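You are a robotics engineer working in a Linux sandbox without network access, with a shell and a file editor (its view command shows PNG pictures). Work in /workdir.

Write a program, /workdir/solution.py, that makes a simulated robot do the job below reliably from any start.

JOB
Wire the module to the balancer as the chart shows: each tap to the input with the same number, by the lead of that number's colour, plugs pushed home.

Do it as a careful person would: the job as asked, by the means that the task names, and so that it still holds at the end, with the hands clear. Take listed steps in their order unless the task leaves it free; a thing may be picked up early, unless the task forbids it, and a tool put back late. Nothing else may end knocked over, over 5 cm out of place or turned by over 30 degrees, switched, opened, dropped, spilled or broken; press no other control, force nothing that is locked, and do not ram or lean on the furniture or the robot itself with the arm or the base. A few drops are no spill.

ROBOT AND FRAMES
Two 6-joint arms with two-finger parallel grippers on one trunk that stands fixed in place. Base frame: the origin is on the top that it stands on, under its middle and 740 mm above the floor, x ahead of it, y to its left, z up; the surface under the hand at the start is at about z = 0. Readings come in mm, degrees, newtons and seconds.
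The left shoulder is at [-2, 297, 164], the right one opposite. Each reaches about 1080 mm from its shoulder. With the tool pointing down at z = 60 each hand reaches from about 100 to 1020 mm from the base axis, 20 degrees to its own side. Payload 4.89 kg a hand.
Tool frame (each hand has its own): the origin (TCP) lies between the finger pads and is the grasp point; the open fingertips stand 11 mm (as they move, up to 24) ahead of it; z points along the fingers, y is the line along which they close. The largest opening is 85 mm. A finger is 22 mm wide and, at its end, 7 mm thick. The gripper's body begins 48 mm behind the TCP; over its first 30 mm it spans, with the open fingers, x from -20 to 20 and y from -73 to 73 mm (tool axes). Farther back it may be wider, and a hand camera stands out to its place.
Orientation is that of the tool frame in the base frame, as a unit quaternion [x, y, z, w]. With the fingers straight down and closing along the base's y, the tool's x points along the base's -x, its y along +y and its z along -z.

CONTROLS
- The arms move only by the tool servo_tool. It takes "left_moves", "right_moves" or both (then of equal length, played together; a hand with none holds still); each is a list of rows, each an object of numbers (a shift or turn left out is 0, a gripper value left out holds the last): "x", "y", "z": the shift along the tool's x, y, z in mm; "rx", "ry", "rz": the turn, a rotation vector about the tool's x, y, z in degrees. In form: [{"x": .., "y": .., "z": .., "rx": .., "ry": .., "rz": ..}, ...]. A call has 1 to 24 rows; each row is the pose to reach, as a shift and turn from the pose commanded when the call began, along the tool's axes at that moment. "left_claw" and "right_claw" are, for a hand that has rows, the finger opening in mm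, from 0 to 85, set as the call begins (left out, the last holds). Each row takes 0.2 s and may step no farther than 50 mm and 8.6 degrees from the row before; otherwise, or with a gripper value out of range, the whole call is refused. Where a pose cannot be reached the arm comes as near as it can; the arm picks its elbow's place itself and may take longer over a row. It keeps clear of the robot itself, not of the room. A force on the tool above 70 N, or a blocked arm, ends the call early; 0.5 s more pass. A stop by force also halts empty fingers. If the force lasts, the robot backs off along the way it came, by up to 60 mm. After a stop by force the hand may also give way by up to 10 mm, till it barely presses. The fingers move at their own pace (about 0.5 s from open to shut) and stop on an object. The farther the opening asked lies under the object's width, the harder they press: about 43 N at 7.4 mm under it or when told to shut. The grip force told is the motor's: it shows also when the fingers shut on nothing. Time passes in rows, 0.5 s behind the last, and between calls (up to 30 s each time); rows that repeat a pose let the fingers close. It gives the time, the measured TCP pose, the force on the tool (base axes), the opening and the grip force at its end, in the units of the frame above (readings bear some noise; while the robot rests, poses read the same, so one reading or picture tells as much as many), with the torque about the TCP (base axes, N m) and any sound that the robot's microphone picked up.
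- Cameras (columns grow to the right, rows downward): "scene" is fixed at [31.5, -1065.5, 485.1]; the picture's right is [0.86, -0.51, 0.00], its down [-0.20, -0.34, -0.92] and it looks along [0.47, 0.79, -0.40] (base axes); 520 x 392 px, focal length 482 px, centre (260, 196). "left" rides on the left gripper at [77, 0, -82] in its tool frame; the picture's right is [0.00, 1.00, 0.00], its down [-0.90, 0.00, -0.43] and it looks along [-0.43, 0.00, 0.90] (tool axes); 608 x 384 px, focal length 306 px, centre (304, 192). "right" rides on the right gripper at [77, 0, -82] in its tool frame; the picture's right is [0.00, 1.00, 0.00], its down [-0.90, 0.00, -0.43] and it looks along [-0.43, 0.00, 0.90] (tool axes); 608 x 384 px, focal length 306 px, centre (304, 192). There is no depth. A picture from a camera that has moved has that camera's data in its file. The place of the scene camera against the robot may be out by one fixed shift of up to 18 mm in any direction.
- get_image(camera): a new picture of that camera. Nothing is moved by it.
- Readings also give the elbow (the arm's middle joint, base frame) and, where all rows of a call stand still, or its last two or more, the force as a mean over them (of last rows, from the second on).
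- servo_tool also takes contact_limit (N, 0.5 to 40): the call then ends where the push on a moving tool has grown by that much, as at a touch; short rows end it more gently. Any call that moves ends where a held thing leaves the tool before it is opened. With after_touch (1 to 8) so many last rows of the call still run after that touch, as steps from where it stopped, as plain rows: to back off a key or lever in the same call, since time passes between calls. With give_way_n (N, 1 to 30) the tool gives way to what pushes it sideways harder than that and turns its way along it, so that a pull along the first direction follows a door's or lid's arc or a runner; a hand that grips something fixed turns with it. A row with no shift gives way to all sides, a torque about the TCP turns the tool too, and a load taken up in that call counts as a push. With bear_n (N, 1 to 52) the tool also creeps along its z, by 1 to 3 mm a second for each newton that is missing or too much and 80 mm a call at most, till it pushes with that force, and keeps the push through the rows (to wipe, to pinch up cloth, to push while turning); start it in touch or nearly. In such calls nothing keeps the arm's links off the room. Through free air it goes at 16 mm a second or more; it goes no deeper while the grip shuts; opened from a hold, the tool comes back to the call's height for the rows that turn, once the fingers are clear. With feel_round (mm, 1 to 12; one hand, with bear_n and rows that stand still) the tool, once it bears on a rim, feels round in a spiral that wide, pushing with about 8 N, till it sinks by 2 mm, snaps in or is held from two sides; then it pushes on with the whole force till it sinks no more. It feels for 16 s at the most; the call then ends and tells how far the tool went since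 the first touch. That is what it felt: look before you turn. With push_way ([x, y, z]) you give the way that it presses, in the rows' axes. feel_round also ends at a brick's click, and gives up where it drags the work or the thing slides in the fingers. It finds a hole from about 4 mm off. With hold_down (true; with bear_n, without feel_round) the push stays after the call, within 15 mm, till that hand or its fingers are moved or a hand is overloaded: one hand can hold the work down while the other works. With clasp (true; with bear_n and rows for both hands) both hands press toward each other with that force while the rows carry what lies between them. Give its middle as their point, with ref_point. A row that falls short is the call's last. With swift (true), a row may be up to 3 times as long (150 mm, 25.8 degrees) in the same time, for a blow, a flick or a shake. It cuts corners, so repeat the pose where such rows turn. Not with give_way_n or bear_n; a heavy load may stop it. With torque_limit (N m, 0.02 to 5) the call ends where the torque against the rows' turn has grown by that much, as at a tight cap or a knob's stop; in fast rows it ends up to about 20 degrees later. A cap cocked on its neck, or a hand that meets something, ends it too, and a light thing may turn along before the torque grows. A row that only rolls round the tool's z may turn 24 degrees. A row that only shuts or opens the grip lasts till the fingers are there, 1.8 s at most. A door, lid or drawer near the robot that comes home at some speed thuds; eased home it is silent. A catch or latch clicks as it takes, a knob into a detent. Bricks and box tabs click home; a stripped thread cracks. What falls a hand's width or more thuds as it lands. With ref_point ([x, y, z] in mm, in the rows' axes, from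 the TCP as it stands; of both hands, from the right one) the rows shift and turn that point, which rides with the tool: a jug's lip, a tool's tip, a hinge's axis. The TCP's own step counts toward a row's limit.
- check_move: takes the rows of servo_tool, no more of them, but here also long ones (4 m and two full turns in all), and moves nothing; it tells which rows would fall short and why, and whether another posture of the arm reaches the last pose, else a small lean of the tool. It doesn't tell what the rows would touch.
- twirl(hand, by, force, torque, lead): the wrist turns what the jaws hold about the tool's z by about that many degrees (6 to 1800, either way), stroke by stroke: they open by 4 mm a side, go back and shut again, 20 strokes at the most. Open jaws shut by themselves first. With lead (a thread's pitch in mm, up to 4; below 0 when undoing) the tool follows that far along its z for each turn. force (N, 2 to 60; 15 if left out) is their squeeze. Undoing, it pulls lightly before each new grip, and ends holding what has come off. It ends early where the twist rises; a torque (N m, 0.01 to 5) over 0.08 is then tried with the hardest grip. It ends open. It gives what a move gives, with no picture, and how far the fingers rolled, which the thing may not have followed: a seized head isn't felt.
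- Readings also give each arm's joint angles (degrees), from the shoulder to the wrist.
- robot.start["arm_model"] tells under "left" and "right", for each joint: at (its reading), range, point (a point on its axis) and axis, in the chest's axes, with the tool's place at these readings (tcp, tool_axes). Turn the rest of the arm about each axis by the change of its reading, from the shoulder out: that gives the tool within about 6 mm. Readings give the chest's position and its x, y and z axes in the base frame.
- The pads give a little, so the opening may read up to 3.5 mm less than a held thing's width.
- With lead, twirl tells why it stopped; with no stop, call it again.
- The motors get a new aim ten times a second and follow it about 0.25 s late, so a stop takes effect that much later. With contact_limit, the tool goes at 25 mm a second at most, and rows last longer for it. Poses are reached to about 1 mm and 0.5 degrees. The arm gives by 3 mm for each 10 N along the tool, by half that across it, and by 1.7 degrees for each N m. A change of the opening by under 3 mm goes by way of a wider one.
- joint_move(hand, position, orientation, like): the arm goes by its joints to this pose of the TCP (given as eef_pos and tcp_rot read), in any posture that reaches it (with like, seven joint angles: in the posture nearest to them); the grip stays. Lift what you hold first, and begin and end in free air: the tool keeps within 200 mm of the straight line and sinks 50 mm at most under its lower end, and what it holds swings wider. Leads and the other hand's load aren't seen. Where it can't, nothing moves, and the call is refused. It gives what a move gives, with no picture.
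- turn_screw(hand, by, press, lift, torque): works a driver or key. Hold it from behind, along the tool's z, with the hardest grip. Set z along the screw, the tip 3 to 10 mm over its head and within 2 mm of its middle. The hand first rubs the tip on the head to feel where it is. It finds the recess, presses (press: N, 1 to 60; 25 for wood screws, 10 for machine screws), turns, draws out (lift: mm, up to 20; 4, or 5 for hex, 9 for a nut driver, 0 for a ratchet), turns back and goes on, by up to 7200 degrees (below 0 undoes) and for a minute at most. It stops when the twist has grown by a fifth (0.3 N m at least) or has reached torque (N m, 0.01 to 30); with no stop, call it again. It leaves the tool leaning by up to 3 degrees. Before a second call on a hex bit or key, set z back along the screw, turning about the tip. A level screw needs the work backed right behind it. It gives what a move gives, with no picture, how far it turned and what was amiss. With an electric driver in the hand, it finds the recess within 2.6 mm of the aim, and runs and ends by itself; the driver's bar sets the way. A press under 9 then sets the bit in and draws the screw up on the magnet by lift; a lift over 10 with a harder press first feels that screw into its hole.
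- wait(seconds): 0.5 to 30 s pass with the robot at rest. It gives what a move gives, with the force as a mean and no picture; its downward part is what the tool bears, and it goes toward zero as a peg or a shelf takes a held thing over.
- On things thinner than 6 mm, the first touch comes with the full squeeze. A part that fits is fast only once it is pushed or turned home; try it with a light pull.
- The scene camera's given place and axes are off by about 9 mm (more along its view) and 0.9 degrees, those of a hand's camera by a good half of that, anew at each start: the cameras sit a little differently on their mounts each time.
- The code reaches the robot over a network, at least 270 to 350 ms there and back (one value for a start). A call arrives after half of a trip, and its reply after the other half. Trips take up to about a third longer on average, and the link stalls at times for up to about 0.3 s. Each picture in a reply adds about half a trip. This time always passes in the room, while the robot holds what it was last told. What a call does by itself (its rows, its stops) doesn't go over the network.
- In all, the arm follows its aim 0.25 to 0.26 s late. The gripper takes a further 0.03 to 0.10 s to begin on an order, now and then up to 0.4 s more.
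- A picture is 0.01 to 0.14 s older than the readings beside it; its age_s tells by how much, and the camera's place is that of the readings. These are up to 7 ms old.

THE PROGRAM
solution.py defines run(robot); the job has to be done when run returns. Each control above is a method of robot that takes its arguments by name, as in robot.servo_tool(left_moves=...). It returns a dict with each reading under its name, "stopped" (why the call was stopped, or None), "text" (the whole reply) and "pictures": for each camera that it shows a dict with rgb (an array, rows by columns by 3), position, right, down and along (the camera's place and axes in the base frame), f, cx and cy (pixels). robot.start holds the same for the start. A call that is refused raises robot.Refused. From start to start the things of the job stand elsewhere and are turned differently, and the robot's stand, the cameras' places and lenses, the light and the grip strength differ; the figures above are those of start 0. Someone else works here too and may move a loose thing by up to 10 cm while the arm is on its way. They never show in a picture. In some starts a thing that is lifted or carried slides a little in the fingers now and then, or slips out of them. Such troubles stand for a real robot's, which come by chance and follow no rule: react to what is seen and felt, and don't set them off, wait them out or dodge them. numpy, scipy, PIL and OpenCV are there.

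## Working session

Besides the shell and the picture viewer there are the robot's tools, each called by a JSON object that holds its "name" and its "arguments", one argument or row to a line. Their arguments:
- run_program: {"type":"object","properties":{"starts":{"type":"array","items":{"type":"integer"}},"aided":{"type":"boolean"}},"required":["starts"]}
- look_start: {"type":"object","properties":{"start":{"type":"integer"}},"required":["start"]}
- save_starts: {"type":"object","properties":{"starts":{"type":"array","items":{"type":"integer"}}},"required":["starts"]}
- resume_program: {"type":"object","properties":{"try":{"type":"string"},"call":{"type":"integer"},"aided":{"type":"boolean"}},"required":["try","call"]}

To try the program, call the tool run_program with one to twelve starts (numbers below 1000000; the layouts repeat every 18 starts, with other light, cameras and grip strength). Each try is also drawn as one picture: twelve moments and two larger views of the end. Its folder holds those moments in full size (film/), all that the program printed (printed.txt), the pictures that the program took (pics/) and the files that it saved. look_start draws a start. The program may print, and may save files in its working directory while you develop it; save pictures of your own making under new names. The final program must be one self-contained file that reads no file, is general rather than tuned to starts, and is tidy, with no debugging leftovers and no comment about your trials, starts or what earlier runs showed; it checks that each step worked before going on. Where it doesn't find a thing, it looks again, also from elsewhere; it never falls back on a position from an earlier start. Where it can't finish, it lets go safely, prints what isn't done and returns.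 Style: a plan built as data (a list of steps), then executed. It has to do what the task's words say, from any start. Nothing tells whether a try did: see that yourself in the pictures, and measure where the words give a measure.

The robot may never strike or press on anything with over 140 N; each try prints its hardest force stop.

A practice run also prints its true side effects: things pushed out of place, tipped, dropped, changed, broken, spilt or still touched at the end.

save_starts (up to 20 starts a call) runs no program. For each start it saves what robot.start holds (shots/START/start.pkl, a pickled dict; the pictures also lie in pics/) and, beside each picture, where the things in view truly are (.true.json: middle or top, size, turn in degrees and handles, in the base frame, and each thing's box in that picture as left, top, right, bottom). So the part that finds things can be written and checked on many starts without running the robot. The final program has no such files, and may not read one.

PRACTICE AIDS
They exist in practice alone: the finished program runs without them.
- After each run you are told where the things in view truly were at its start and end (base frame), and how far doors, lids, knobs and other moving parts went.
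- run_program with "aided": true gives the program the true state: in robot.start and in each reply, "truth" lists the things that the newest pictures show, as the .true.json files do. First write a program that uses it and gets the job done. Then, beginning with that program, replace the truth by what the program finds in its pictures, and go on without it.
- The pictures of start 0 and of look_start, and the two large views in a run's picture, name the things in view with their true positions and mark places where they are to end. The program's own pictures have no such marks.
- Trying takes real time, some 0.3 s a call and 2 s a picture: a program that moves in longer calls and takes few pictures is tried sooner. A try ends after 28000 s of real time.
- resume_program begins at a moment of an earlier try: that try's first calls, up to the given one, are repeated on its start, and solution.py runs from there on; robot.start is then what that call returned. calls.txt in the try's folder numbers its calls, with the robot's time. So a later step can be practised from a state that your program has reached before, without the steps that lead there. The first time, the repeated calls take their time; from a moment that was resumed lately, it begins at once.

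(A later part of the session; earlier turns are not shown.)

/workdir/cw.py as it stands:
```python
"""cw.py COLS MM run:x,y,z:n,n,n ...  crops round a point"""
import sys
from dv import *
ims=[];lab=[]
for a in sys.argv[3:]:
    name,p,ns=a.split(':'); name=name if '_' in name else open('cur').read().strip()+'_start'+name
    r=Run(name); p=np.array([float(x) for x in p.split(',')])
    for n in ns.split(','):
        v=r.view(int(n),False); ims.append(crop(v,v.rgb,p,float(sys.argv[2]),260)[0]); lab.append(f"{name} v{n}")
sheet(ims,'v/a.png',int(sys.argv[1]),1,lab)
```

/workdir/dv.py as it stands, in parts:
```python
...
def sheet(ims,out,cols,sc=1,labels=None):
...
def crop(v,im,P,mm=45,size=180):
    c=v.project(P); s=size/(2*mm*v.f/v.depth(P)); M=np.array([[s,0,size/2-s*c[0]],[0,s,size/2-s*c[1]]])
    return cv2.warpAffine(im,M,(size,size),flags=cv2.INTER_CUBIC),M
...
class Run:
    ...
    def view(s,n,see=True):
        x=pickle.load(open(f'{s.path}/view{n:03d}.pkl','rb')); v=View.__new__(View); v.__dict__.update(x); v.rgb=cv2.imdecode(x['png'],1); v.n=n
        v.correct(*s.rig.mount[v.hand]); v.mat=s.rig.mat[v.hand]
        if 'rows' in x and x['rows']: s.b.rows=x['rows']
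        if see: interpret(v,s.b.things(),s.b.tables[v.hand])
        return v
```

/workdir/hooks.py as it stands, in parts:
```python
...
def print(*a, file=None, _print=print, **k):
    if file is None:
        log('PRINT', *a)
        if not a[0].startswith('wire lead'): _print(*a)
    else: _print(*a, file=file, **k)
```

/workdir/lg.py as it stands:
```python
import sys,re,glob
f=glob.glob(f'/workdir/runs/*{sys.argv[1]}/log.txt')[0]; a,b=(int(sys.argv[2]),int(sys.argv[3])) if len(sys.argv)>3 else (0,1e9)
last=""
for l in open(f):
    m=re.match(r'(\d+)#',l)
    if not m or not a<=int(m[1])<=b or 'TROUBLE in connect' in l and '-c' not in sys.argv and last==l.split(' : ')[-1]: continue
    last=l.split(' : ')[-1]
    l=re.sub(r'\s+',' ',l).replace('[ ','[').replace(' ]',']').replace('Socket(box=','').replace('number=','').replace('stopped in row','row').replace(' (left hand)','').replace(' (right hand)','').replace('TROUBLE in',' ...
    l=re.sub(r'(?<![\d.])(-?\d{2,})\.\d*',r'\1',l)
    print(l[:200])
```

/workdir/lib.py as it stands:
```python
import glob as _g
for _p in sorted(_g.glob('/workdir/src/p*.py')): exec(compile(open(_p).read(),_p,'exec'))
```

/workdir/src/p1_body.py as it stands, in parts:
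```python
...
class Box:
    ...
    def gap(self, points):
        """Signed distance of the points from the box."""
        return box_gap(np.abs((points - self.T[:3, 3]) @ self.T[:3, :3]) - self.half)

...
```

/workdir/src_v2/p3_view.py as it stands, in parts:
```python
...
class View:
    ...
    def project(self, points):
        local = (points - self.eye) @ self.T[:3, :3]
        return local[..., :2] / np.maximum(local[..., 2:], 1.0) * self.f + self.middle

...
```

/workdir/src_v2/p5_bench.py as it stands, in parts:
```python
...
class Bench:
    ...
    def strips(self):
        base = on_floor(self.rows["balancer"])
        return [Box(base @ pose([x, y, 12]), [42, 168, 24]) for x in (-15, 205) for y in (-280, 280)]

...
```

```bash
cd /workdir && python3 lg.py 019_start3 | tail -22; echo; python3 lg.py 019_start9 | tail -22; echo; python3 lg.py 019_start1 | tail -14; ls runs/019_start3 | head -50; cat dv.py vs.py
```

```text
40#29 study [449 -328 10] 
50#35 fit white [14, 15, 16] [449 -327 9.6] q 0.89 lead 0.02 pin z 0.12 boot z 0.91 
54#37 fit white [14, 15, 16, 17] [449 -327 10] q 0.86 lead 0.01 pin z 0.1 boot z 0.42 
57#39 fit white [14, 15, 16, 17, 18] [449 -327 9.6] q 0.87 lead 0.02 pin z 0.13 boot z 0.93 
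57#39 WAY (body,) [449 -327 9.6] boot [446 -320 17] [-0.4 -0.1 0.9] v 14 
74#45 grasp body right -9.9 y [0.1 -1. -0.1] z [-0. 0.1 -1.] True width 50 [-1.6 -1.9 0.3] 
77#49 pull [0. 0. 1.] 5 9 peak [-1.3 -2.8 -8.5] moved [-0.9 0.3 3.7] w 50 v 20 
95#65 . r [437 -344 48] F [-6.4, 23, 23] w 23 row 1: the held thing left the tool 
95#66 pull [0. -1. 0.1] 11 7 10 15 21 22 26 29 35 39 41 46 50 54 56 34 peak [-12 54 2.1] moved [-4.3 -26 19] w 23 v 21 
102#73 pull dither 38/-2 40/1 34/5 20/17 27/19 36/21 w 9.8 v 22 
107#76 study [449 -327 9.6] 

40#29 study [509 -425 13] 
49#35 fit blue [14, 15, 16] [510 -426 11] q 0.87 lead 0.02 pin z -0.08 boot z 1.0 
53#37 fit blue [14, 15, 16, 17] [509 -426 11] q 0.91 lead 0.01 pin z -0.08 boot z 0.96 
57#39 fit blue [14, 15, 16, 17, 18] [509 -426 11] q 0.95 lead 0.02 pin z -0.09 boot z 0.96 
57#39 WAY (body,) [509 -426 11] boot [511 -434 18] [0.3 -0.1 1.] v 14 
74#47 grasp body right -8.16 y [-0. 1. 0.1] z [-0. 0.1 -1.] True width 50 [5.2 -0.4 1.2] 
77#51 pull [0. 0. 1.] 4 5 peak [2.2 0. -4.5] moved [-0.1 -0.4 2.5] w 50 v 20 
86#59 . r [515 -418 33] F [0.7, -10, -0.1] w 36 row 1: the held thing left the tool 
86#60 pull [0. 1. 0.1] 8 12 15 16 20 23 24 11 peak [4.8 -23 -1.] moved [-0.7 17 5.1] w 36 v 21 
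98#70 . r [515 -411 39] F [1.1, -31, -5.8] w 35 row 1: the held thing left the tool 
106#78 . r [516 -407 40] F [-0.5, -30, -0.3] w 36 row 1: the held thing left the tool 
112#85 pull dither 18/1 25/3 31/5 34/7 37/8 41/10 46/11 53/14 57/15 32/8 35/10 40/11 45/13 50/14 55/15 58/18 58/20 31/11 35/12 42/15 46/16 50/18 54/19 58/21 w 34 v 22 
114#86 . r [517 -403 42] F [-0.6, -37, -5.5] w 35 row 3: the held thing left the tool 
114#86 pull stroke 8 from 57 stopped row 3: the held thing left the tool; the commanded pose is now the measured one [-0.6 -37 -5.5] w 35 [517 -404 43] 
115#87 . r [517 -401 41] F [-0.4, -37, -2.7] w 35 row 3: the force on the tool passed its limit at 77 N (the readings are from after the stop) 
115#87 pull stroke 16 from 37 stopped row 3: the force on the tool passed its limit at 77 N (the readings are from after the stop); the commanded pose is now the measured one [-0.4 -37 -2.7] w 35 [517
117#88 . r [517 -399 41] F [0.8, -39, -2.5] w 35 row 3: the force on the tool passed its limit at 87 N (the readings are from after the stop) 
117#88 pull stroke 26 from 37 stopped row 3: the force on the tool passed its limit at 87 N (the readings are from after the stop); the commanded pose is now the measured one [0.8 -39 -2.5] w 35 [517 
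117#89 pull v 23 
122#92 study [509 -426 11] 

69#43 . r [388 -316 29] F [-1.4, -2.1, 0.0] w 13 row 1: the held thing left the tool 
69#44 pull [0. 0. 1.] 9 3 peak [0.3 -7.9 -4.9] moved [-0.5 -1.8 0.3] w 13 v 18 
86#59 pull [0. -1. 0.1] 3 5 10 15 19 24 32 37 42 47 51 57 61 67 peak [7.4 66 -1.] moved [-0.3 -23 5.9] w 13 v 19 
114#84 pull dither 62/-0 62/1 66/0 62/1 61/1 65/2 64/2 63/1 69/2 63/1 60/1 66/2 64/2 66/2 67/1 61/1 58/1 66/3 64/2 67/2 68/1 61/0 62/2 61/2 w 13 v 20 
116#85 . r [383 -331 39] F [-2.4, 26, 3.7] w 13 row 2: the force on the tool passed its limit at 83 N (the readings are from after the stop) 
116#85 pull stroke 8 from 61 stopped row 2: the force on the tool passed its limit at 83 N (the readings are from after the stop); the commanded pose is now the measured one [-2.4 26 3.7] w 13 [382 -3
118#86 . r [381 -335 40] F [1.4, 27, 2.7] w 13 row 4: the force on the tool passed its limit at 93 N (the readings are from after the stop) 
118#86 pull stroke 16 from 26 stopped row 4: the force on the tool passed its limit at 93 N (the readings are from after the stop); the commanded pose is now the measured one [1.4 27 2.7] w 13 [380 -3
120#87 . r [380 -339 41] F [2.7, 27, 0.2] w 13 row 3: the force on the tool passed its limit at 78 N (the readings are from after the stop) 
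120#87 pull stroke 26 from 28 stopped row 3: the force on the tool passed its limit at 78 N (the readings are from after the stop); the commanded pose is now the measured one [2.7 27 0.2] w 13 [379 -3
120#88 pull v 21 
125#90 . r [379 -329 40] F [-5.8, 2.8, 0.8] w 57 heard: thud 
126#91 study [395 -323 15] 
136#98 fit green [22, 23, 24] [397 -333 30] q 0.8 lead 0.05 pin z -0.89 boot z -0.3 
bench.pkl
calls.txt
film
film.png
fits.pkl
log.txt
pics
printed.txt
solution.py
view000.pkl
view001.pkl
view002.pkl
view003.pkl
view004.pkl
view005.pkl
view006.pkl
view007.pkl
view008.pkl
view009.pkl
view010.pkl
view011.pkl
view012.pkl
view013.pkl
view014.pkl
view015.pkl
view016.pkl
view017.pkl
view018.pkl
view019.pkl
view020.pkl
view021.pkl
view022.pkl
view023.pkl
view024.pkl
view025.pkl
from lib import *
import pickle
def load(path):
    d=pickle.load(open(path,'rb')); vs=[]
    for x in d['views']:
        v=View.__new__(View); v.__dict__.update(x); vs.append(v)
        if 'png' in x: v.rgb=cv2.imdecode(x['png'],1)
    for h in HANDS:
        m=[np.median(v.rgb[:240:4,::4],axis=(0,1)) for v in vs[:13] if v.hand==h]
        for v in vs:
            if v.hand==h and not hasattr(v,'mat'): v.mat=np.median(m,axis=0)
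    d['views']=vs; return d
def sheet(ims,out,cols,sc=1,labels=None):
    ims=[cv2.resize(np.ascontiguousarray(i),None,fx=sc,fy=sc,interpolation=cv2.INTER_CUBIC if sc>1 else cv2.INTER_AREA) for i in ims]
    H=max(i.shape[0] for i in ims);W=max(i.shape[1] for i in ims)
    rows=(len(ims)+cols-1)//cols
    M=np.zeros((rows*H,cols*W,3),np.uint8)
    for k,i in enumerate(ims):
        if i.ndim==2: i=np.dstack([i]*3)
        i=i.copy()
        if labels: cv2.putText(i,str(labels[k]),(3,12),0,0.4,(255,0,255),1)
        M[k//cols*H:k//cols*H+i.shape[0],k%cols*W:k%cols*W+i.shape[1]]=i
    cv2.imwrite(out,M[...,::-1])
def ortho(v,x0,x1,y0,y1,z,res=1.0,grid=50):
    xs=np.arange(x1,x0,-res); ys=np.arange(y1,y0,-res)
    X,Y=np.meshgrid(xs,ys,indexing='ij')
    p=v.project(np.dstack([X,Y,np.full_like(X,z)])).astype(np.float32)
    im=cv2.remap(v.rgb,p[...,0],p[...,1],cv2.INTER_CUBIC)
    if grid:
        for x in range(int(np.ceil(x0/grid))*grid,int(x1),grid):
            r=int((x1-x)/res); im[min(r,len(xs)-1),::4]=(255,0,0); cv2.putText(im,str(x),(0,r),0,0.35,(255,255,0),1)
        for y in range(int(np.ceil(y0/grid))*grid,int(y1),grid):
            c=int((y1-y)/res); im[::4,min(c,len(ys)-1)]=(255,0,0); cv2.putText(im,str(y),(c,im.shape[0]-3),0,0.35,(255,255,0),1)
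    return im
def draw_box(im,v,b,col=(255,0,255),sc=1):
    c=b.corners()
    for i in range(8):
        for j in range(i+1,8):
            if bin(i^j).count('1')==1:
                P=c[i]+np.linspace(0,1,12)[:,None]*(c[j]-c[i]); P=P[v.depth(P)>20]
                if len(P)>1: cv2.polylines(im,[np.round(((v.project(P)+.5)*sc-.5)*16).astype(np.int32)],False,col,1,cv2.LINE_AA,4)
import json,glob
def truth(s):
    out=[]
    for f in sorted(glob.glob(f'/workdir/shots/{s%18}/pics/*.true.json')):
        t=json.load(open(f)); t=t if isinstance(t,list) else t['things']
        for x in t:
            if 'plug' in x['name'] and not any(distance(x['centre'],o['centre'])<3 for o in out): out.append(x)
    return out
def scatter(sets,xr,yr,size=600,step=(.1,.1)):
    im=np.full((size,size,3),235,np.uint8)
    fx=lambda x:((x-xr[0])/(xr[1]-xr[0])*(size-1)); fy=lambda y:((yr[1]-y)/(yr[1]-yr[0])*(size-1))
    for x in np.arange(np.ceil(xr[0]/step[0])*step[0],xr[1],step[0]): im[:,int(fx(x))]=200; cv2.putText(im,f'{x:.2g}' if abs(x)>1e-6 else '0',(int(fx(x)),size-3),0,.35,(0,0,0))
    for y in np.arange(np.ceil(yr[0]/step[1])*step[1],yr[1],step[1]): im[int(fy(y))]=200; cv2.putText(im,f'{y:.2g}' if abs(y)>1e-6 else '0',(0,int(fy(y))),0,.35,(0,0,0))
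    for x,y,c in sets:
        X=np.clip(fx(x),0,size-2).astype(int);Y=np.clip(fy(y),0,size-2).astype(int)
        for a in (0,1):
            for b in (0,1): im[Y+a,X+b]=c
    return im
PAINT=dict(black=(0,0,0),brown=(120,70,30),red=(230,0,0),orange=(255,130,0),yellow=(220,220,0),green=(0,170,0),blue=(0,0,255),white=(255,0,255),gold=(0,230,230),mat=(130,160,190),teal=(0,110,110),grey=(140,140,140))

def bare_rig():
    rig=Rig.__new__(Rig); rig.solids,rig.loose,rig.aside,rig.loads,rig.mat=[],[],{},{},{}; rig.random=np.random.default_rng(0)
    rig.at={h:PARKING[h][0] for h in HANDS}; rig.aim=dict(rig.at); rig.opening={h:85 for h in HANDS}; return rig
def bench_of(d):
    b=Bench(bare_rig()); b.rows=d['rows']; b.chart=d.get('chart'); b.furnish(); V=d['views']
    for h in HANDS:
        b.tables[h]=paint_table(np.median(np.vstack([v.rgb[:240:4,::4].reshape(-1,3) for v in V[:13] if v.hand==h]),axis=0))
    b.see=lambda vs:[(interpret(v,b.things(),b.tables[v.hand]),v)[1] for v in vs]
    v=b.see([v for v in V if v.tag=='chart'][:1])
    if v and b.chart is None:
        b.try_looks=lambda h,P:v
        try: b.order=b.read_chart()
        except Trouble as t: b.order=t
    return b
def groups(d):
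    G={}
    for v in d['views']:
        if isinstance(v.tag,tuple): G.setdefault(v.tag[:2],[]).append(v)
    return G
def crop(v,im,P,mm=45,size=180):
    c=v.project(P); s=size/(2*mm*v.f/v.depth(P)); M=np.array([[s,0,size/2-s*c[0]],[0,s,size/2-s*c[1]]])
    return cv2.warpAffine(im,M,(size,size),flags=cv2.INTER_CUBIC),M
def show(v):
    pal=np.array([PAINT[k] for k in PAINTS]+[(200,200,200)],float)
    return np.clip(v.shares/255.@pal+(1-v.shares.sum(2,keepdims=True)/255.)*255,0,255).astype(np.uint8)
np.set_printoptions(precision=2,suppress=True,linewidth=200)

def from_png(f,hand):
    j=json.load(open(f[:-3]+'json')); j['rgb']=cv2.imread(f)[...,::-1].copy()
    class R: at={h:np.eye(4) for h in HANDS}; opening={h:0 for h in HANDS}; mount={h:(np.eye(4),np.zeros(3)) for h in HANDS}; mat={}
    return View(hand,j,R)
def draw_plug(v,T,P=None,mm=40,size=150,im=None):
    im,M=crop(v,v.rgb if im is None else im,T[:3,3] if P is None else P,mm,size); im=im.copy()
    px=lambda Q:np.round((v.project(carry(T,np.array(Q,float)))@M[:,:2].T+M[:,2])*16).astype(np.int32)
    c=Box(np.eye(4),2*BODY).corners(); eye=carry(inverse(T),v.eye); hid=int(np.argmin(c@np.sign(eye)))
    for i in range(8):
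        for j in range(i+1,8):
            if bin(i^j).count('1')==1 and hid not in(i,j): cv2.polylines(im,[px([c[i],c[j]])],False,(255,0,255),1,cv2.LINE_AA,4)
    cv2.polylines(im,[px([[0,0,16],[0,0,34]])],False,(0,255,255),1,cv2.LINE_AA,4); cv2.polylines(im,[px([[7.5,0,8],[20,0,8]])],False,(0,255,0),1,cv2.LINE_AA,4)
    return im

class Run:
        import os
        s.path=path if os.path.exists(path) else glob.glob(f'/workdir/runs/*{path}')[0]; d=pickle.load(open(s.path+'/bench.pkl','rb')); s.d=d
        rig=bare_rig(); rig.mat=d['mat']; rig.mount=d['mounts']; s.rig=rig
        b=s.b=Bench(rig); b.rows=d['rows']; b.chart=d['chart']; b.furnish(); b.tables={h:paint_table(m) for h,m in d['mat'].items()}
        s.fits=[]
        if os.path.exists(s.path+'/fits.pkl'):
          with open(s.path+'/fits.pkl','rb') as f:
            while True:
                try: s.fits.append(pickle.load(f))
                except EOFError: break
    def view(s,n,see=True):
        x=pickle.load(open(f'{s.path}/view{n:03d}.pkl','rb')); v=View.__new__(View); v.__dict__.update(x); v.rgb=cv2.imdecode(x['png'],1); v.n=n
        v.correct(*s.rig.mount[v.hand]); v.mat=s.rig.mat[v.hand]
        if 'rows' in x and x['rows']: s.b.rows=x['rows']
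        if see: interpret(v,s.b.things(),s.b.tables[v.hand])
        return v
import sys
from dv import *
r=Run(sys.argv[1]); ns=[int(a) for a in sys.argv[4:]]
V=[r.view(n,False) for n in ns]
sheet([v.rgb for v in V],'v/a.png',int(sys.argv[2]),float(sys.argv[3]),[f'{v.n} {v.hand} t{v.t:.0f} {v.tag}' for v in V])
```

```bash
cd /workdir && python3 cw.py 5 55 019_start3:445,-325,15:14,15,16,17,18 019_start3:440,-340,25:21,22,23,24,25 019_start9:505,-420,15:14,15,16,17,18 019_start9:505,-415,25:21,23,24,25,26
```

```text
(no output)
```

View /workdir/v/a.png

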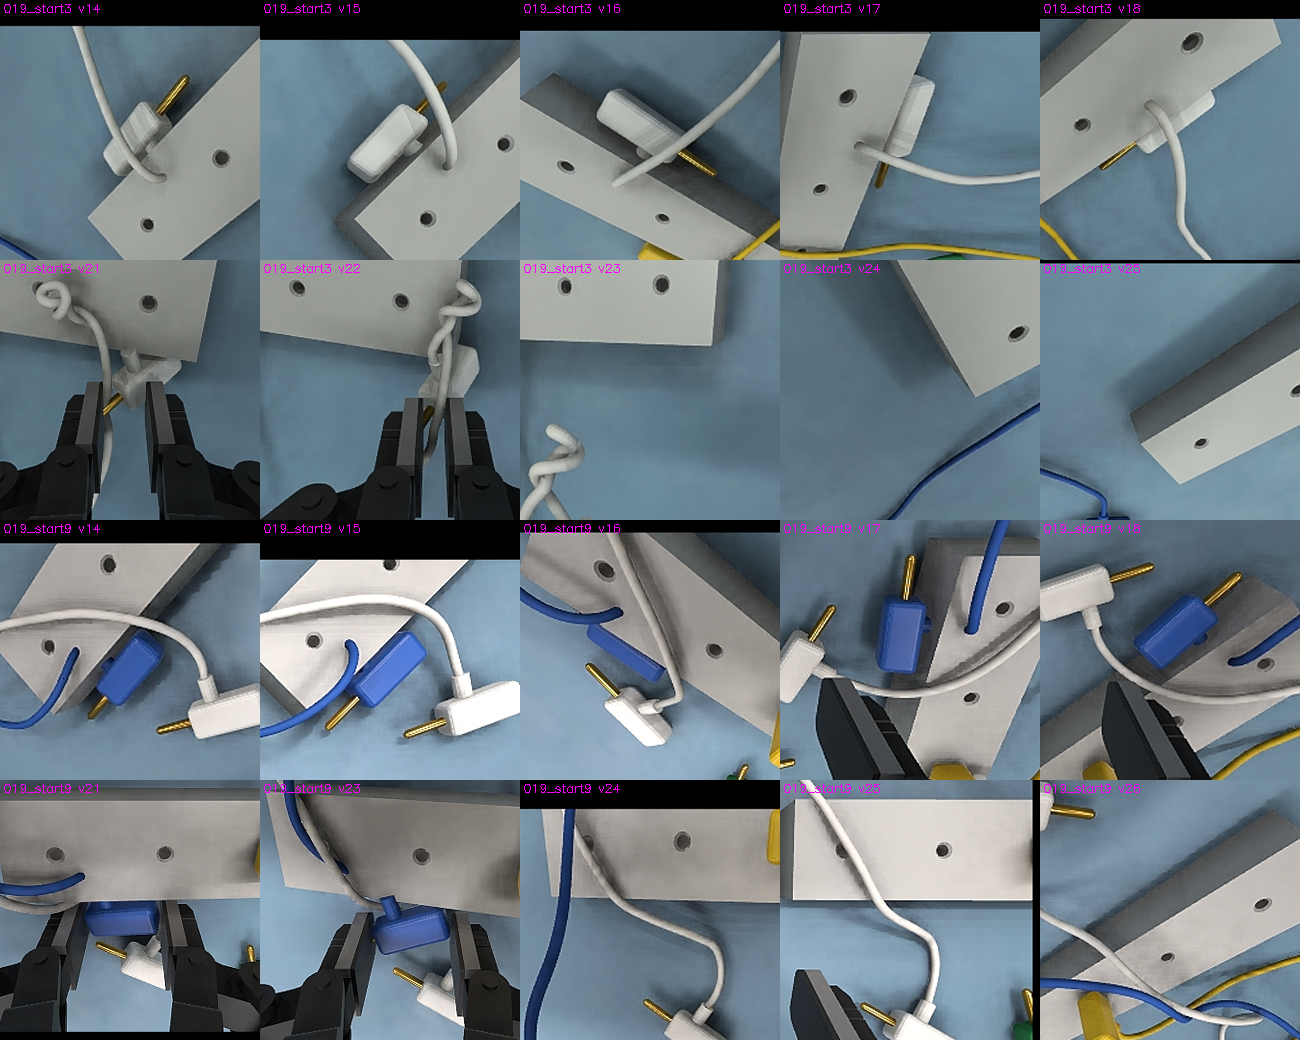

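```bash
cd /workdir && tail -14 runs/019_start9/calls.txt | cut -c1-260; echo; tail -22 runs/019_start3/calls.txt | cut -c1-260; python3 - <<'E'
from dv import *
ims=[];lab=[]
for name,ns in (('019_start9',(20,21,22,23,24,25)),('019_start3',(19,20,21,22,23,24))):
    r=Run(name)
    for n in ns:
        v=r.view(n,False); ims.append(v.rgb[100:,130:480]); lab.append(f'{name} {n}')
sheet(ims,'v/a.png',4,1.1,lab)
E
```

```text
88 117.0 s servo_tool
89 117.4 s get_image
90 119.5 s servo_tool
91 120.7 s servo_tool
92 121.9 s servo_tool
93 123.6 s servo_tool
94 124.9 s servo_tool
95 125.2 s get_image
96 127.1 s servo_tool
97 127.4 s get_image
98 130.6 s servo_tool
99 130.9 s get_image
100 133.6 s servo_tool
101 136.5 s servo_tool

64 93.3 s servo_tool
65 94.9 s servo_tool
66 95.3 s get_image
67 96.6 s servo_tool
68 97.7 s servo_tool
69 98.7 s servo_tool
70 99.7 s servo_tool
71 100.8 s servo_tool
72 101.9 s servo_tool
73 102.2 s get_image
74 104.2 s servo_tool
75 105.7 s servo_tool
76 106.9 s servo_tool
77 108.3 s servo_tool
78 109.9 s servo_tool
79 110.3 s get_image
80 112.7 s servo_tool
81 113.0 s get_image
82 115.7 s servo_tool
83 116.0 s get_image
84 118.4 s servo_tool
85 120.4 s servo_tool
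```

View /workdir/v/a.png

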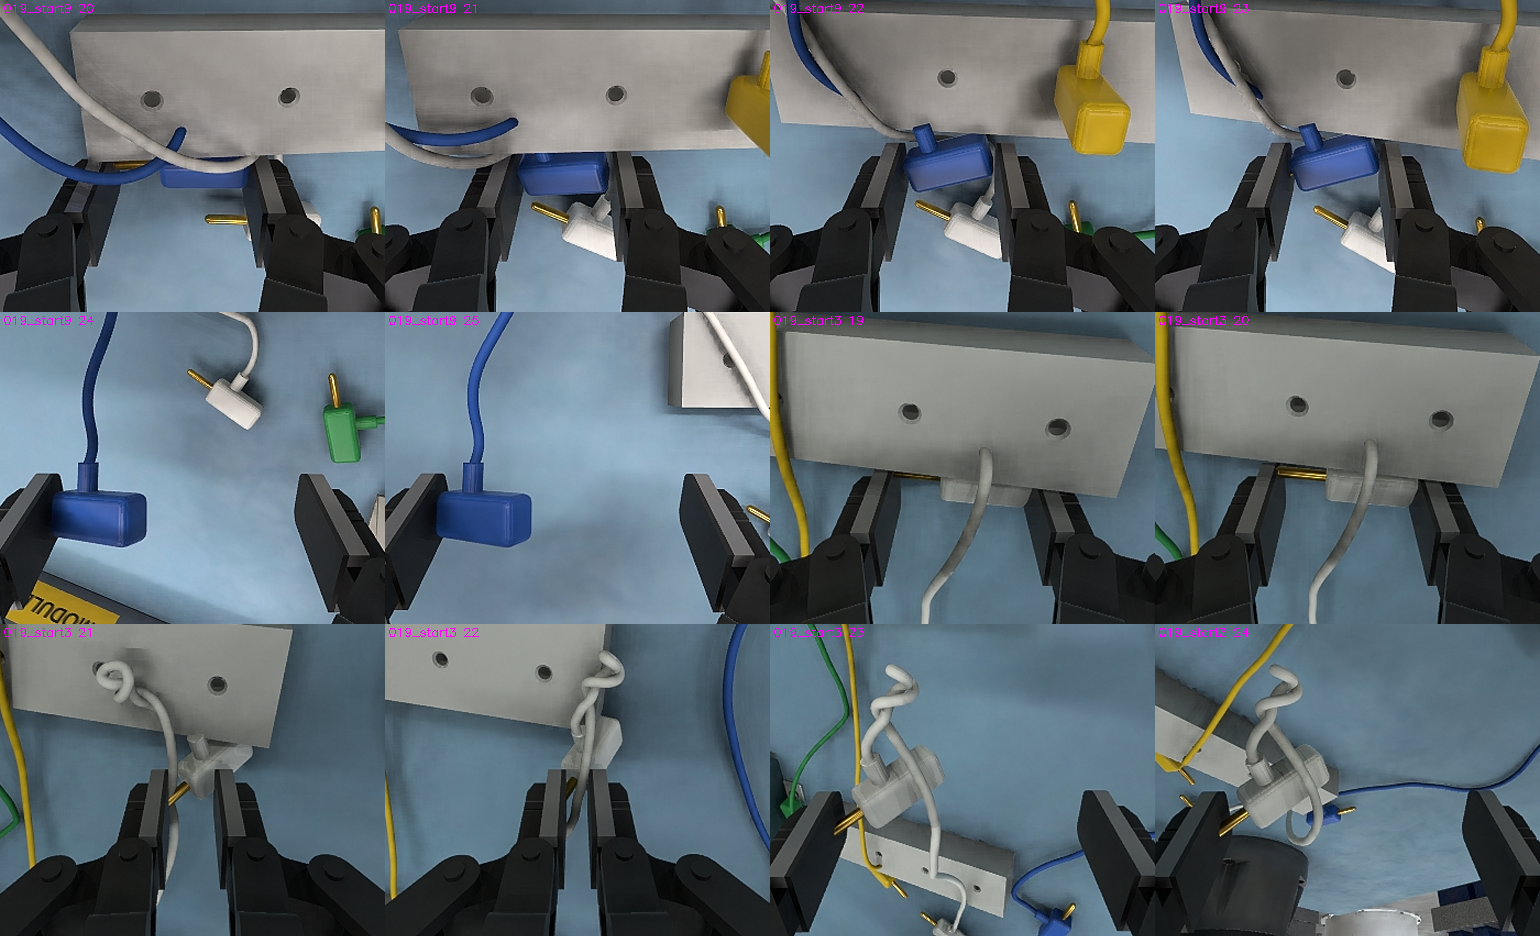

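```bash
cd /workdir && python3 - <<'E'
from dv import *
ims=[];lab=[]
r=Run('019_start1')
for n in (14,15,16,17,18,19,20,21,22,23,24):
    v=r.view(n,False); ims.append(crop(v,v.rgb,np.array([388,-328,22.]),50,330)[0]); lab.append(f'{n}')
sheet(ims,'v/a.png',4,1,lab)
print([s.T[:3,3] for s in r.b.strips()])
E
python3 lg.py 019_start1 | head -12
```

```text
[array([ 209.83, -329.24,   12.  ]), array([209.56, 230.76,  12.  ]), array([ 429.83, -329.14,   12.  ]), array([429.56, 230.86,  12.  ])]
44#29 study [393 -326 17] 
55#35 fit green [14, 15, 16] [395 -323 15] q 0.88 lead 0.05 pin z -0.42 boot z 0.27 
55#35 WAY (body,) [395 -323 15] boot [403 -317 13] [1. -0. 0.3] v 14 
66#40 . r [389 -314 29] F [-1.0, -6.6, -0.4] w 13 row 1: the force on the tool passed its limit at 70 N (the readings are from after the stop) 
66#40 grasp body right -13 y [0.2 1. 0.] z [0. 0. -1.] True width 13 [-1. -6.6 -0.4] 
69#43 . r [388 -316 29] F [-1.4, -2.1, 0.0] w 13 row 1: the held thing left the tool 
69#44 pull [0. 0. 1.] 9 3 peak [0.3 -7.9 -4.9] moved [-0.5 -1.8 0.3] w 13 v 18 
86#59 pull [0. -1. 0.1] 3 5 10 15 19 24 32 37 42 47 51 57 61 67 peak [7.4 66 -1.] moved [-0.3 -23 5.9] w 13 v 19 
114#84 pull dither 62/-0 62/1 66/0 62/1 61/1 65/2 64/2 63/1 69/2 63/1 60/1 66/2 64/2 66/2 67/1 61/1 58/1 66/3 64/2 67/2 68/1 61/0 62/2 61/2 w 13 v 20 
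116#85 . r [383 -331 39] F [-2.4, 26, 3.7] w 13 row 2: the force on the tool passed its limit at 83 N (the readings are from after the stop) 
116#85 pull stroke 8 from 61 stopped row 2: the force on the tool passed its limit at 83 N (the readings are from after the stop); the commanded pose is now the measured one [-2.4 26 3.7] w 13 [382 -3
118#86 . r [381 -335 40] F [1.4, 27, 2.7] w 13 row 4: the force on the tool passed its limit at 93 N (the readings are from after the stop) 
```

View /workdir/v/a.png

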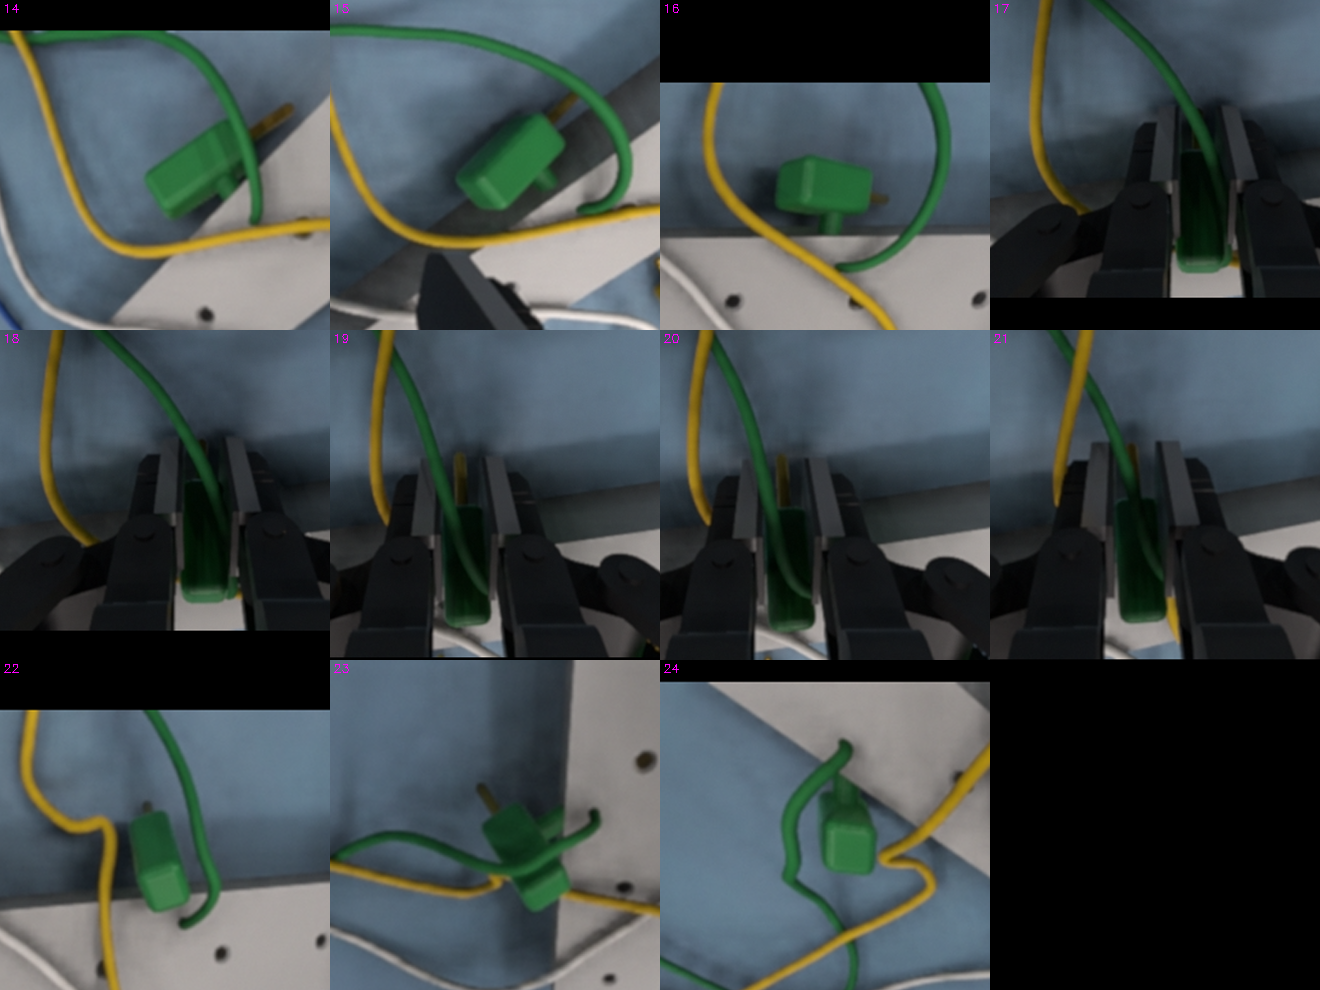

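```bash
cd /workdir && ls runs | grep -E '^01[6-9]' | tr '\n' ' '; echo; sed -n '/^KNOWN/,$p' runs/017_start1/solution.py | sed -n '/^def run/,$p' | cut -c1-260; for s in runs/017_start* runs/018_start*; do echo == $s; python3 lg.py ${s#runs/} | grep -E 'WAY|grasp|fit .* pin z' | tail -5 | cut -c1-150; done
```

```text
016_start1 016_start19 016_start2 016_start20 016_start23 016_start27 016_start37 016_start38 016_start41 016_start45 016_start5 016_start9 017_start1 017_start2 017_start21 017_start23 017_start3 017_start37 017_start38 017_start45 017_start5 017_start9 018_start1 018_start19 018_start21 018_start27 018_start3 018_start9 019_start1 019_start19 019_start20 019_start21 019_start27 019_start3 019_start9 
def run(robot):
    global grasp_options
    robot=Spy(robot); job=Job(robot); rig,bench,H=job.rig,job.bench,job.handler
    start=int(re.search(r'start_?(\d+)',os.getcwd())[1])
    job.find_boxes(); job.read_chart()
    order=[['hook','ends','along','wiggle'],['ends','hook','wiggle','along'],['along','wiggle','hook','ends']][start//18%3]
    for colour,p in KNOWN[start%18]:
        lead=[l for l in job.leads if l.colour==colour][0]; p=np.array(p,float)
        for way in order:
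          try:
            found=job.study(lead,p)
            if found is None: log('GONE'); break
            T,views=found; p=T[:3,3]
            strip=min(bench.strips(),key=lambda s:s.gap(T[:3,3])); out=np.array([np.sign(T[0,3]-strip.T[0,3]),0,0.]); along=np.array([0,np.sign(T[1,3]-strip.T[1,3]),0.])
            log('WAY',way,p,'gap',strip.gap(T[:3,3]),'tip',strip.gap(carry(T,[0,0,33])),'v',views[0].n)
            kind={'along':'lead','wiggle':'lead','hook':'pin','ends':'body'}[way]
            grasp_options={'hook':hook_options,'ends':ends_options}.get(way,_options)
            G=[g for g in rank_grasps(rig,T,*clutter(views,T,colour,60),True) if g.kind==kind]
            if not G: log('no grasp'); continue
            g=G[0]; h=g.hand; log('grasp',h,g.merit,'z',np.round(g.T[:3,2],1))
            rig.park(OTHER[h],[g.T,backed(g.T,48)]); rig.travel(h,backed(g.T,48),g.opening)
            f0=rig.force[h]; log('approach',H.approach(h,g.T,6),'width',rig.claw(h,0)); bench.look(h)
            rec=[]; last=0; peak=np.zeros(3)
            def step(goal,limit):
                nonlocal peak
                if rig.opening[h]<0.6: return False
                ok=rig.line(h,goal); F=rig.force[h]-f0; rec.append(f"{np.linalg.norm(F):.0f}"+(f"/{rig.opening[h]:.0f}" if len(rec)%4==0 else ''))
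                peak=max(peak,F,key=np.linalg.norm)
                return np.linalg.norm(F)<limit and not rig.stopped
            if way=='along':
                n=int((84-abs(T[1,3]-strip.T[1,3])+40)/4)
                for k in range(n):
                    if not step(shifted(rig.aim[h],4*along),52): break
            elif way=='wiggle':
                base=rig.aim[h]; rise=0
                for k in range(60):
                    F=np.linalg.norm(rig.force[h]-f0); rise+=np.clip((36-F)*0.3,-4,4)
                    if rise>60 or not step(shifted(base,UP*rise+min(k,12)*np.array([0.5*np.cos(k*0.9),np.sin(k*0.9),0])),62): break
            else:
                for k in range(24):
                    if not step(shifted(rig.aim[h],3*unit(out+0.1*UP)),60): break
            log('pull',' '.join(rec),'peak',peak,'moved',rig.at[h][:3,3]-g.T[:3,3]); bench.look(h)
            F=np.linalg.norm(rig.force[h]-f0); moved=rig.at[h][:3,3]-g.T[:3,3]
            free=F<4 and rig.opening[h]>0.6
            if F>8: rig.line(h,shifted(rig.aim[h],-unit(moved)*0.4*F))
            rig.claw(h,max(g.opening,25)); rig.line(h,backed(rig.aim[h],50))
            if free: log('FREE?'); p=p+moved*[1,1,0]; found=job.study(lead,p); log('then',found and found[0][:3,3]); break
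          except Trouble as t: log('TROUBLE',t)
    job.retire()
== runs/017_start1
51#35 no grasp 
60#41 fit green [17, 18, 19] [395 -323 14] q 0.88 lead 0.06 pin z -0.41 boot z 0.28 
60#41 WAY ends [395 -323 14] gap 13 tip 8.76 v 17 
60#41 grasp right -12 z [-0. -0.2 -1.] 
102#68 fit green [22, 23, 24] [398 -323 29] q 0.76 lead 0.07 pin z -0.9 boot z -0.44 
== runs/017_start2
134#92 fit yellow [29, 30, 31] [228 -471 14] q 0.82 lead 0.01 pin z -0.37 boot z 0.93 
137#94 fit yellow [29, 30, 31, 32] [228 -471 14] q 0.84 lead 0.02 pin z -0.37 boot z 0.93 
140#96 fit yellow [29, 30, 31, 32, 33] [228 -471 14] q 0.89 lead 0.02 pin z -0.38 boot z 0.93 
140#96 WAY wiggle [228 -471 14] gap 11 tip 3.78 v 29 
140#96 grasp right -11 z [-0.5 0. -0.9] 
== runs/017_start21
363#228 WAY wiggle [225 -250 11] gap 13 tip 24 v 49 
363#228 grasp right -6.96 z [-0. -0. -1.] 
470#307 fit yellow [54, 55, 56] [225 -249 10] q 0.62 lead 0.05 pin z 0.32 boot z 0.17 
470#307 WAY along [225 -249 10] gap 13 tip 24 v 54 
470#307 grasp right -5.45 z [-0. -0. -1.] 
== runs/017_start23
59#39 fit white [14, 15, 16] [176 -262 11] q 0.73 lead 0.02 pin z 0.11 boot z 0.26 
70#43 fit white [14, 15, 16, 17] [176 -262 10] q 0.77 lead 0.06 pin z 0.11 boot z 0.25 
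70#43 WAY ends [176 -262 10] gap 11 tip 17 v 14 
70#43 grasp left -13 z [0. 0. -1.] 
144#92 fit white [20, 21, 22] [177 -261 11] q 0.73 lead 0.03 pin z 0.31 boot z 0.3 
== runs/017_start3
377#262 WAY along [222 -267 12] gap 16 tip -1.2 v 50 
377#262 grasp right -5.87 z [-0. -0. -1.] 
418#287 fit yellow [55, 56, 57] [221 -267 12] q 0.76 lead 0.09 pin z -0.34 boot z 0.3 
418#287 WAY wiggle [221 -267 12] gap 16 tip -1.22 v 55 
418#287 grasp right -5.85 z [-0. -0. -1.] 
== runs/017_start37
106#77 no grasp 
115#83 fit green [27, 28, 29] [394 -326 17] q 0.83 lead 0.05 pin z -0.5 boot z 0.32 
115#83 WAY ends [394 -326 17] gap 15 tip 9.63 v 27 
115#83 grasp right -23 z [0.2 -0. -1.] 
148#108 fit green [32, 33, 34] [395 -335 23] q 0.86 lead 0.09 pin z -0.7 boot z 0.08 
== runs/017_start38
170#123 fit yellow [31, 32, 33] [229 -471 13] q 0.93 lead 0.01 pin z -0.27 boot z 0.93 
174#125 fit yellow [31, 32, 33, 34] [229 -471 14] q 0.84 lead 0.01 pin z -0.29 boot z 0.26 
177#127 fit yellow [31, 32, 33, 34, 35] [228 -472 14] q 0.82 lead 0.01 pin z -0.3 boot z 0.26 
177#127 WAY ends [228 -472 14] gap 11 tip 4.97 v 31 
177#127 no grasp 
== runs/017_start45
122#91 WAY hook [508 -424 13] gap 8.09 tip 10 v 25 
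122#91 grasp right 4.26 z [-0.6 0.1 -0.8] 
153#113 fit blue [30, 31, 32] [509 -425 13] q 0.88 lead 0.03 pin z 0.52 boot z -0.85 
153#113 WAY ends [509 -425 13] gap 9.1 tip 14 v 30 
153#113 no grasp 
== runs/017_start5
142#83 WAY along [176 -262 12] gap 12 tip 21 v 25 
142#83 no grasp 
163#93 fit white [29, 30, 31] [176 -262 11] q 0.69 lead 0.03 pin z 0.34 boot z 0.1 
163#93 WAY wiggle [176 -262 11] gap 12 tip 21 v 29 
163#93 no grasp 
== runs/017_start9
118#88 fit blue [29, 30, 31] [508 -425 12] q 0.87 lead 0.01 pin z 0.48 boot z 0.14 
121#90 fit blue [29, 30, 31, 32] [509 -425 12] q 0.85 lead 0.0 pin z 0.49 boot z 0.87 
124#92 fit blue [29, 30, 31, 32, 33] [508 -425 12] q 0.87 lead 0.05 pin z 0.47 boot z 0.18 
124#92 WAY wiggle [508 -425 12] gap 7.94 tip 11 v 29 
124#92 grasp right -8.51 z [-0. -0. -1.] 
== runs/018_start1
154#105 no grasp 
165#111 fit green [32, 33, 34] [396 -314 25] q 0.88 lead 0.04 pin z 0.16 boot z -0.35 
165#111 WAY (top, body) [396 -314 25] boot [401 -323 23] [0.9 -0.2 -0.4] v 32 
165#111 no grasp 
178#117 fit green [35, 36, 37] [397 -314 26] q 0.88 lead 0.04 pin z 0.14 boot z -0.49 
== runs/018_start19
89#61 no grasp 
101#68 fit green [26, 27, 28] [393 -326 15] q 0.9 lead 0.05 pin z -0.42 boot z 0.26 
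101#68 WAY (top, body) [393 -326 15] boot [401 -319 13] [1. -0.1 0.3] v 26 
101#68 no grasp 
111#74 fit green [29, 30, 31] [393 -326 15] q 0.86 lead 0.07 pin z -0.46 boot z 0.28 
== runs/018_start21
147#89 WAY (top, body) [449 -328 14] boot [446 -321 22] [-0.3 -0.2 0.9] v 32 
147#89 no grasp 
158#95 fit white [37, 38, 39] [448 -329 13] q 0.75 lead 0.02 pin z 0.15 boot z -0.14 
162#97 fit white [37, 38, 39, 40] [448 -328 13] q 0.82 lead 0.01 pin z 0.16 boot z 0.99 
166#99 fit white [37, 38, 39, 40, 41] [449 -328 13] q 0.84 lead 0.0 pin z 0.17 boot z 0.33 
== runs/018_start27
128#85 WAY (top, body) [509 -424 19] boot [503 -432 20] [-1. -0.1 0.1] v 29 
128#85 no grasp 
138#91 fit blue [34, 35, 36] [510 -424 19] q 0.9 lead 0.02 pin z 0.09 boot z 0.08 
142#93 fit blue [34, 35, 36, 37] [510 -424 19] q 0.91 lead 0.01 pin z 0.1 boot z 0.07 
146#95 fit blue [34, 35, 36, 37, 38] [510 -424 19] q 0.93 lead 0.01 pin z 0.1 boot z 0.03 
== runs/018_start3
158#105 WAY (top, body) [449 -330 14] boot [455 -321 13] [0.9 0.2 0.3] v 34 
158#105 no grasp 
167#111 fit white [38, 39, 40] [448 -330 14] q 0.81 lead 0.02 pin z -0.4 boot z 0.26 
171#113 fit white [38, 39, 40, 41] [448 -330 13] q 0.81 lead 0.02 pin z -0.35 boot z 0.26 
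176#115 fit white [38, 39, 40, 41, 42] [448 -330 13] q 0.84 lead 0.03 pin z -0.34 boot z 0.24 
== runs/018_start9
150#101 WAY (top, body) [508 -430 12] boot [501 -436 17] [-1. 0.1 0.3] v 33 
150#101 no grasp 
160#107 fit blue [38, 39, 40] [509 -430 12] q 0.9 lead 0.01 pin z 0.36 boot z -0.91 
164#109 fit blue [38, 39, 40, 41] [508 -429 12] q 0.89 lead 0.01 pin z 0.33 boot z 0.29 
169#111 fit blue [38, 39, 40, 41, 42] [508 -429 12] q 0.88 lead 0.02 pin z 0.34 boot z 0.29 
```

```bash
cd /workdir && sed -n '/^KNOWN/,$p' runs/018_start1/solution.py | sed -n '/^    strip=min/,$p' | cut -c1-260; for s in 018_start3 018_start27 018_start21; do echo == $s; python3 lg.py $s | grep -E 'grasp|pull|\. ' | head -12 | cut -c1-190; done
```

```text
    strip=min(bench.strips(),key=lambda s:s.gap(p)); out=np.array([np.sign(p[0]-strip.T[0,3]),0,0.]); along=np.array([0,np.sign(p[1]-strip.T[1,3]),0.])
    h,g=grab(ends_options,('body',))
    if h:
        if variant==0: probe(h,along,100,15); probe(h,-along,60,15); probe(h,along,100,58)
        probe(h,UP,18,20,False); probe(h,-out,15,15,False); release(h,g); p=p+UP*16-out*10
    for d in ((UP,out,along),(along,-out,UP))[variant]:
        h,g=grab(_options,('top','body'))
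        if h:
            probe(h,UP,21,5,False); probe(h,d,60,62); release(h,g)
    job.study(lead,p)
    job.retire()
== 018_start3
77#45 grasp body right -9.38 y [0. -1. -0.1] z [-0. 0.1 -1.] True width 49 [-0.9 -2.6 0.3] 
82#51 pull [0. -1. 0.] 2 7 13 17 peak [-4.1 16 2.] moved [-0.7 -6.2 0.] w 49 v 20 
88#56 pull [-0. 1. -0.] 8 14 16 peak [-3.8 -15 0.4] moved [-0.6 4.6 -0.1] w 49 v 21 
104#71 pull [0. -1. 0.] 3 8 12 18 20 26 30 36 40 44 50 52 58 peak [-6.6 57 9.] moved [-4. -22 1.2] w 49 v 22 
107#74 pull [0. 0. 1.] 22 peak [-14 17 1.1] moved [0. 0. -1.] w 50 v 23 
109#76 pull [1. -0. -0.] 27 peak [-20 18 2.9] moved [0.6 -0.1 0.6] w 50 v 24 
129#89 no grasp 
144#97 no grasp 
158#105 no grasp 
== 018_start27
52#35 WAY (body,) [510 -426 11] boot [511 -434 18] [0. -0.1 1.] v 14 
65#41 grasp body right -12 y [-0. 1. 0.1] z [-0. 0.1 -1.] True width 50 [3.9 -1. -0.7] 
72#49 pull [0. 0. 1.] 5 7 6 6 4 5 peak [4.5 -2.1 -4.2] moved [-0.5 0.6 16] w 50 v 18 
77#54 pull [-1. -0. -0.] 9 10 13 18 peak [17 -1.3 1.5] moved [-5.4 -1.2 4.5] w 50 v 19 
97#67 WAY (top, body) [509 -424 19] boot [503 -432 20] [-1. -0.1 0.1] v 20 
97#67 no grasp 
110#75 WAY (top, body) [510 -424 18] boot [503 -432 20] [-1. -0.1 0.1] v 25 
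110#75 no grasp 
128#85 WAY (top, body) [509 -424 19] boot [503 -432 20] [-1. -0.1 0.1] v 29 
128#85 no grasp 
== 018_start21
79#45 grasp body right -9.46 y [0.1 -1. -0.1] z [-0. 0.1 -1.] True width 49 [-0.5 -0.3 0.2] 
86#53 pull [0. 0. 1.] 4 6 8 10 12 14 peak [-2.5 -2.3 -13] moved [-0.7 -0.1 12] w 49 v 20 
89#56 pull [1. -0. -0.] 12 16 peak [-14 -3.2 -5.3] moved [2.4 -0.2 3.1] w 49 v 21 
111#69 no grasp 
129#79 WAY (top, body) [449 -328 13] boot [455 -320 17] [0.9 0. 0.4] v 27 
129#79 no grasp 
147#89 no grasp 
```

```bash
cd /workdir && python3 - <<'E'
from dv import *
import re
ims=[];lab=[]
cases=[('019_start1',(393,-326),(14,15,16)),('019_start1',(393,-326),(22,23,24)),('017_start2',(228,-470),(14,15,16)),('019_start3',(449,-328),(14,15,18)),('018_start3',(449,-328),(38,39,40)),('017_start21',(225,-250),(54,55,56)),('017_start23',(177,-262),(14,15,16)),('019_start9',(509,-425),(14,15,17))]
for name,p,ns in cases:
    r=Run(name); s=min(r.b.strips(),key=lambda s:s.gap(np.array([*p,10.]))); c=s.T[:3,3]
    for n in ns:
        v=r.view(n,False)
        xs=np.arange(30,-30,-0.25); ys=np.arange(30,-30,-0.25)+round(p[1]-c[1])
        X,Y=np.meshgrid(xs,ys,indexing='ij'); P=np.dstack([X+c[0],Y+c[1],np.full_like(X,24)])
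        q=v.project(P).astype(np.float32); im=cv2.remap(v.rgb,q[...,0],q[...,1],cv2.INTER_CUBIC)
        for x in (-21,-10,0,10,21): im[int((30-x)*4),::6]=(255,0,0)
        for y in (-84,-63,-42,-21,0,21,42,63,84):
            k=int((ys[0]-y)*4)
            if 0<=k<240: im[::6,k]=(255,0,0)
        ims.append(im); lab.append(f'{name} {n} y{round(p[1]-c[1])}')
sheet(ims,'v/a.png',6,1,lab)
E
```

```text
(no output)
```

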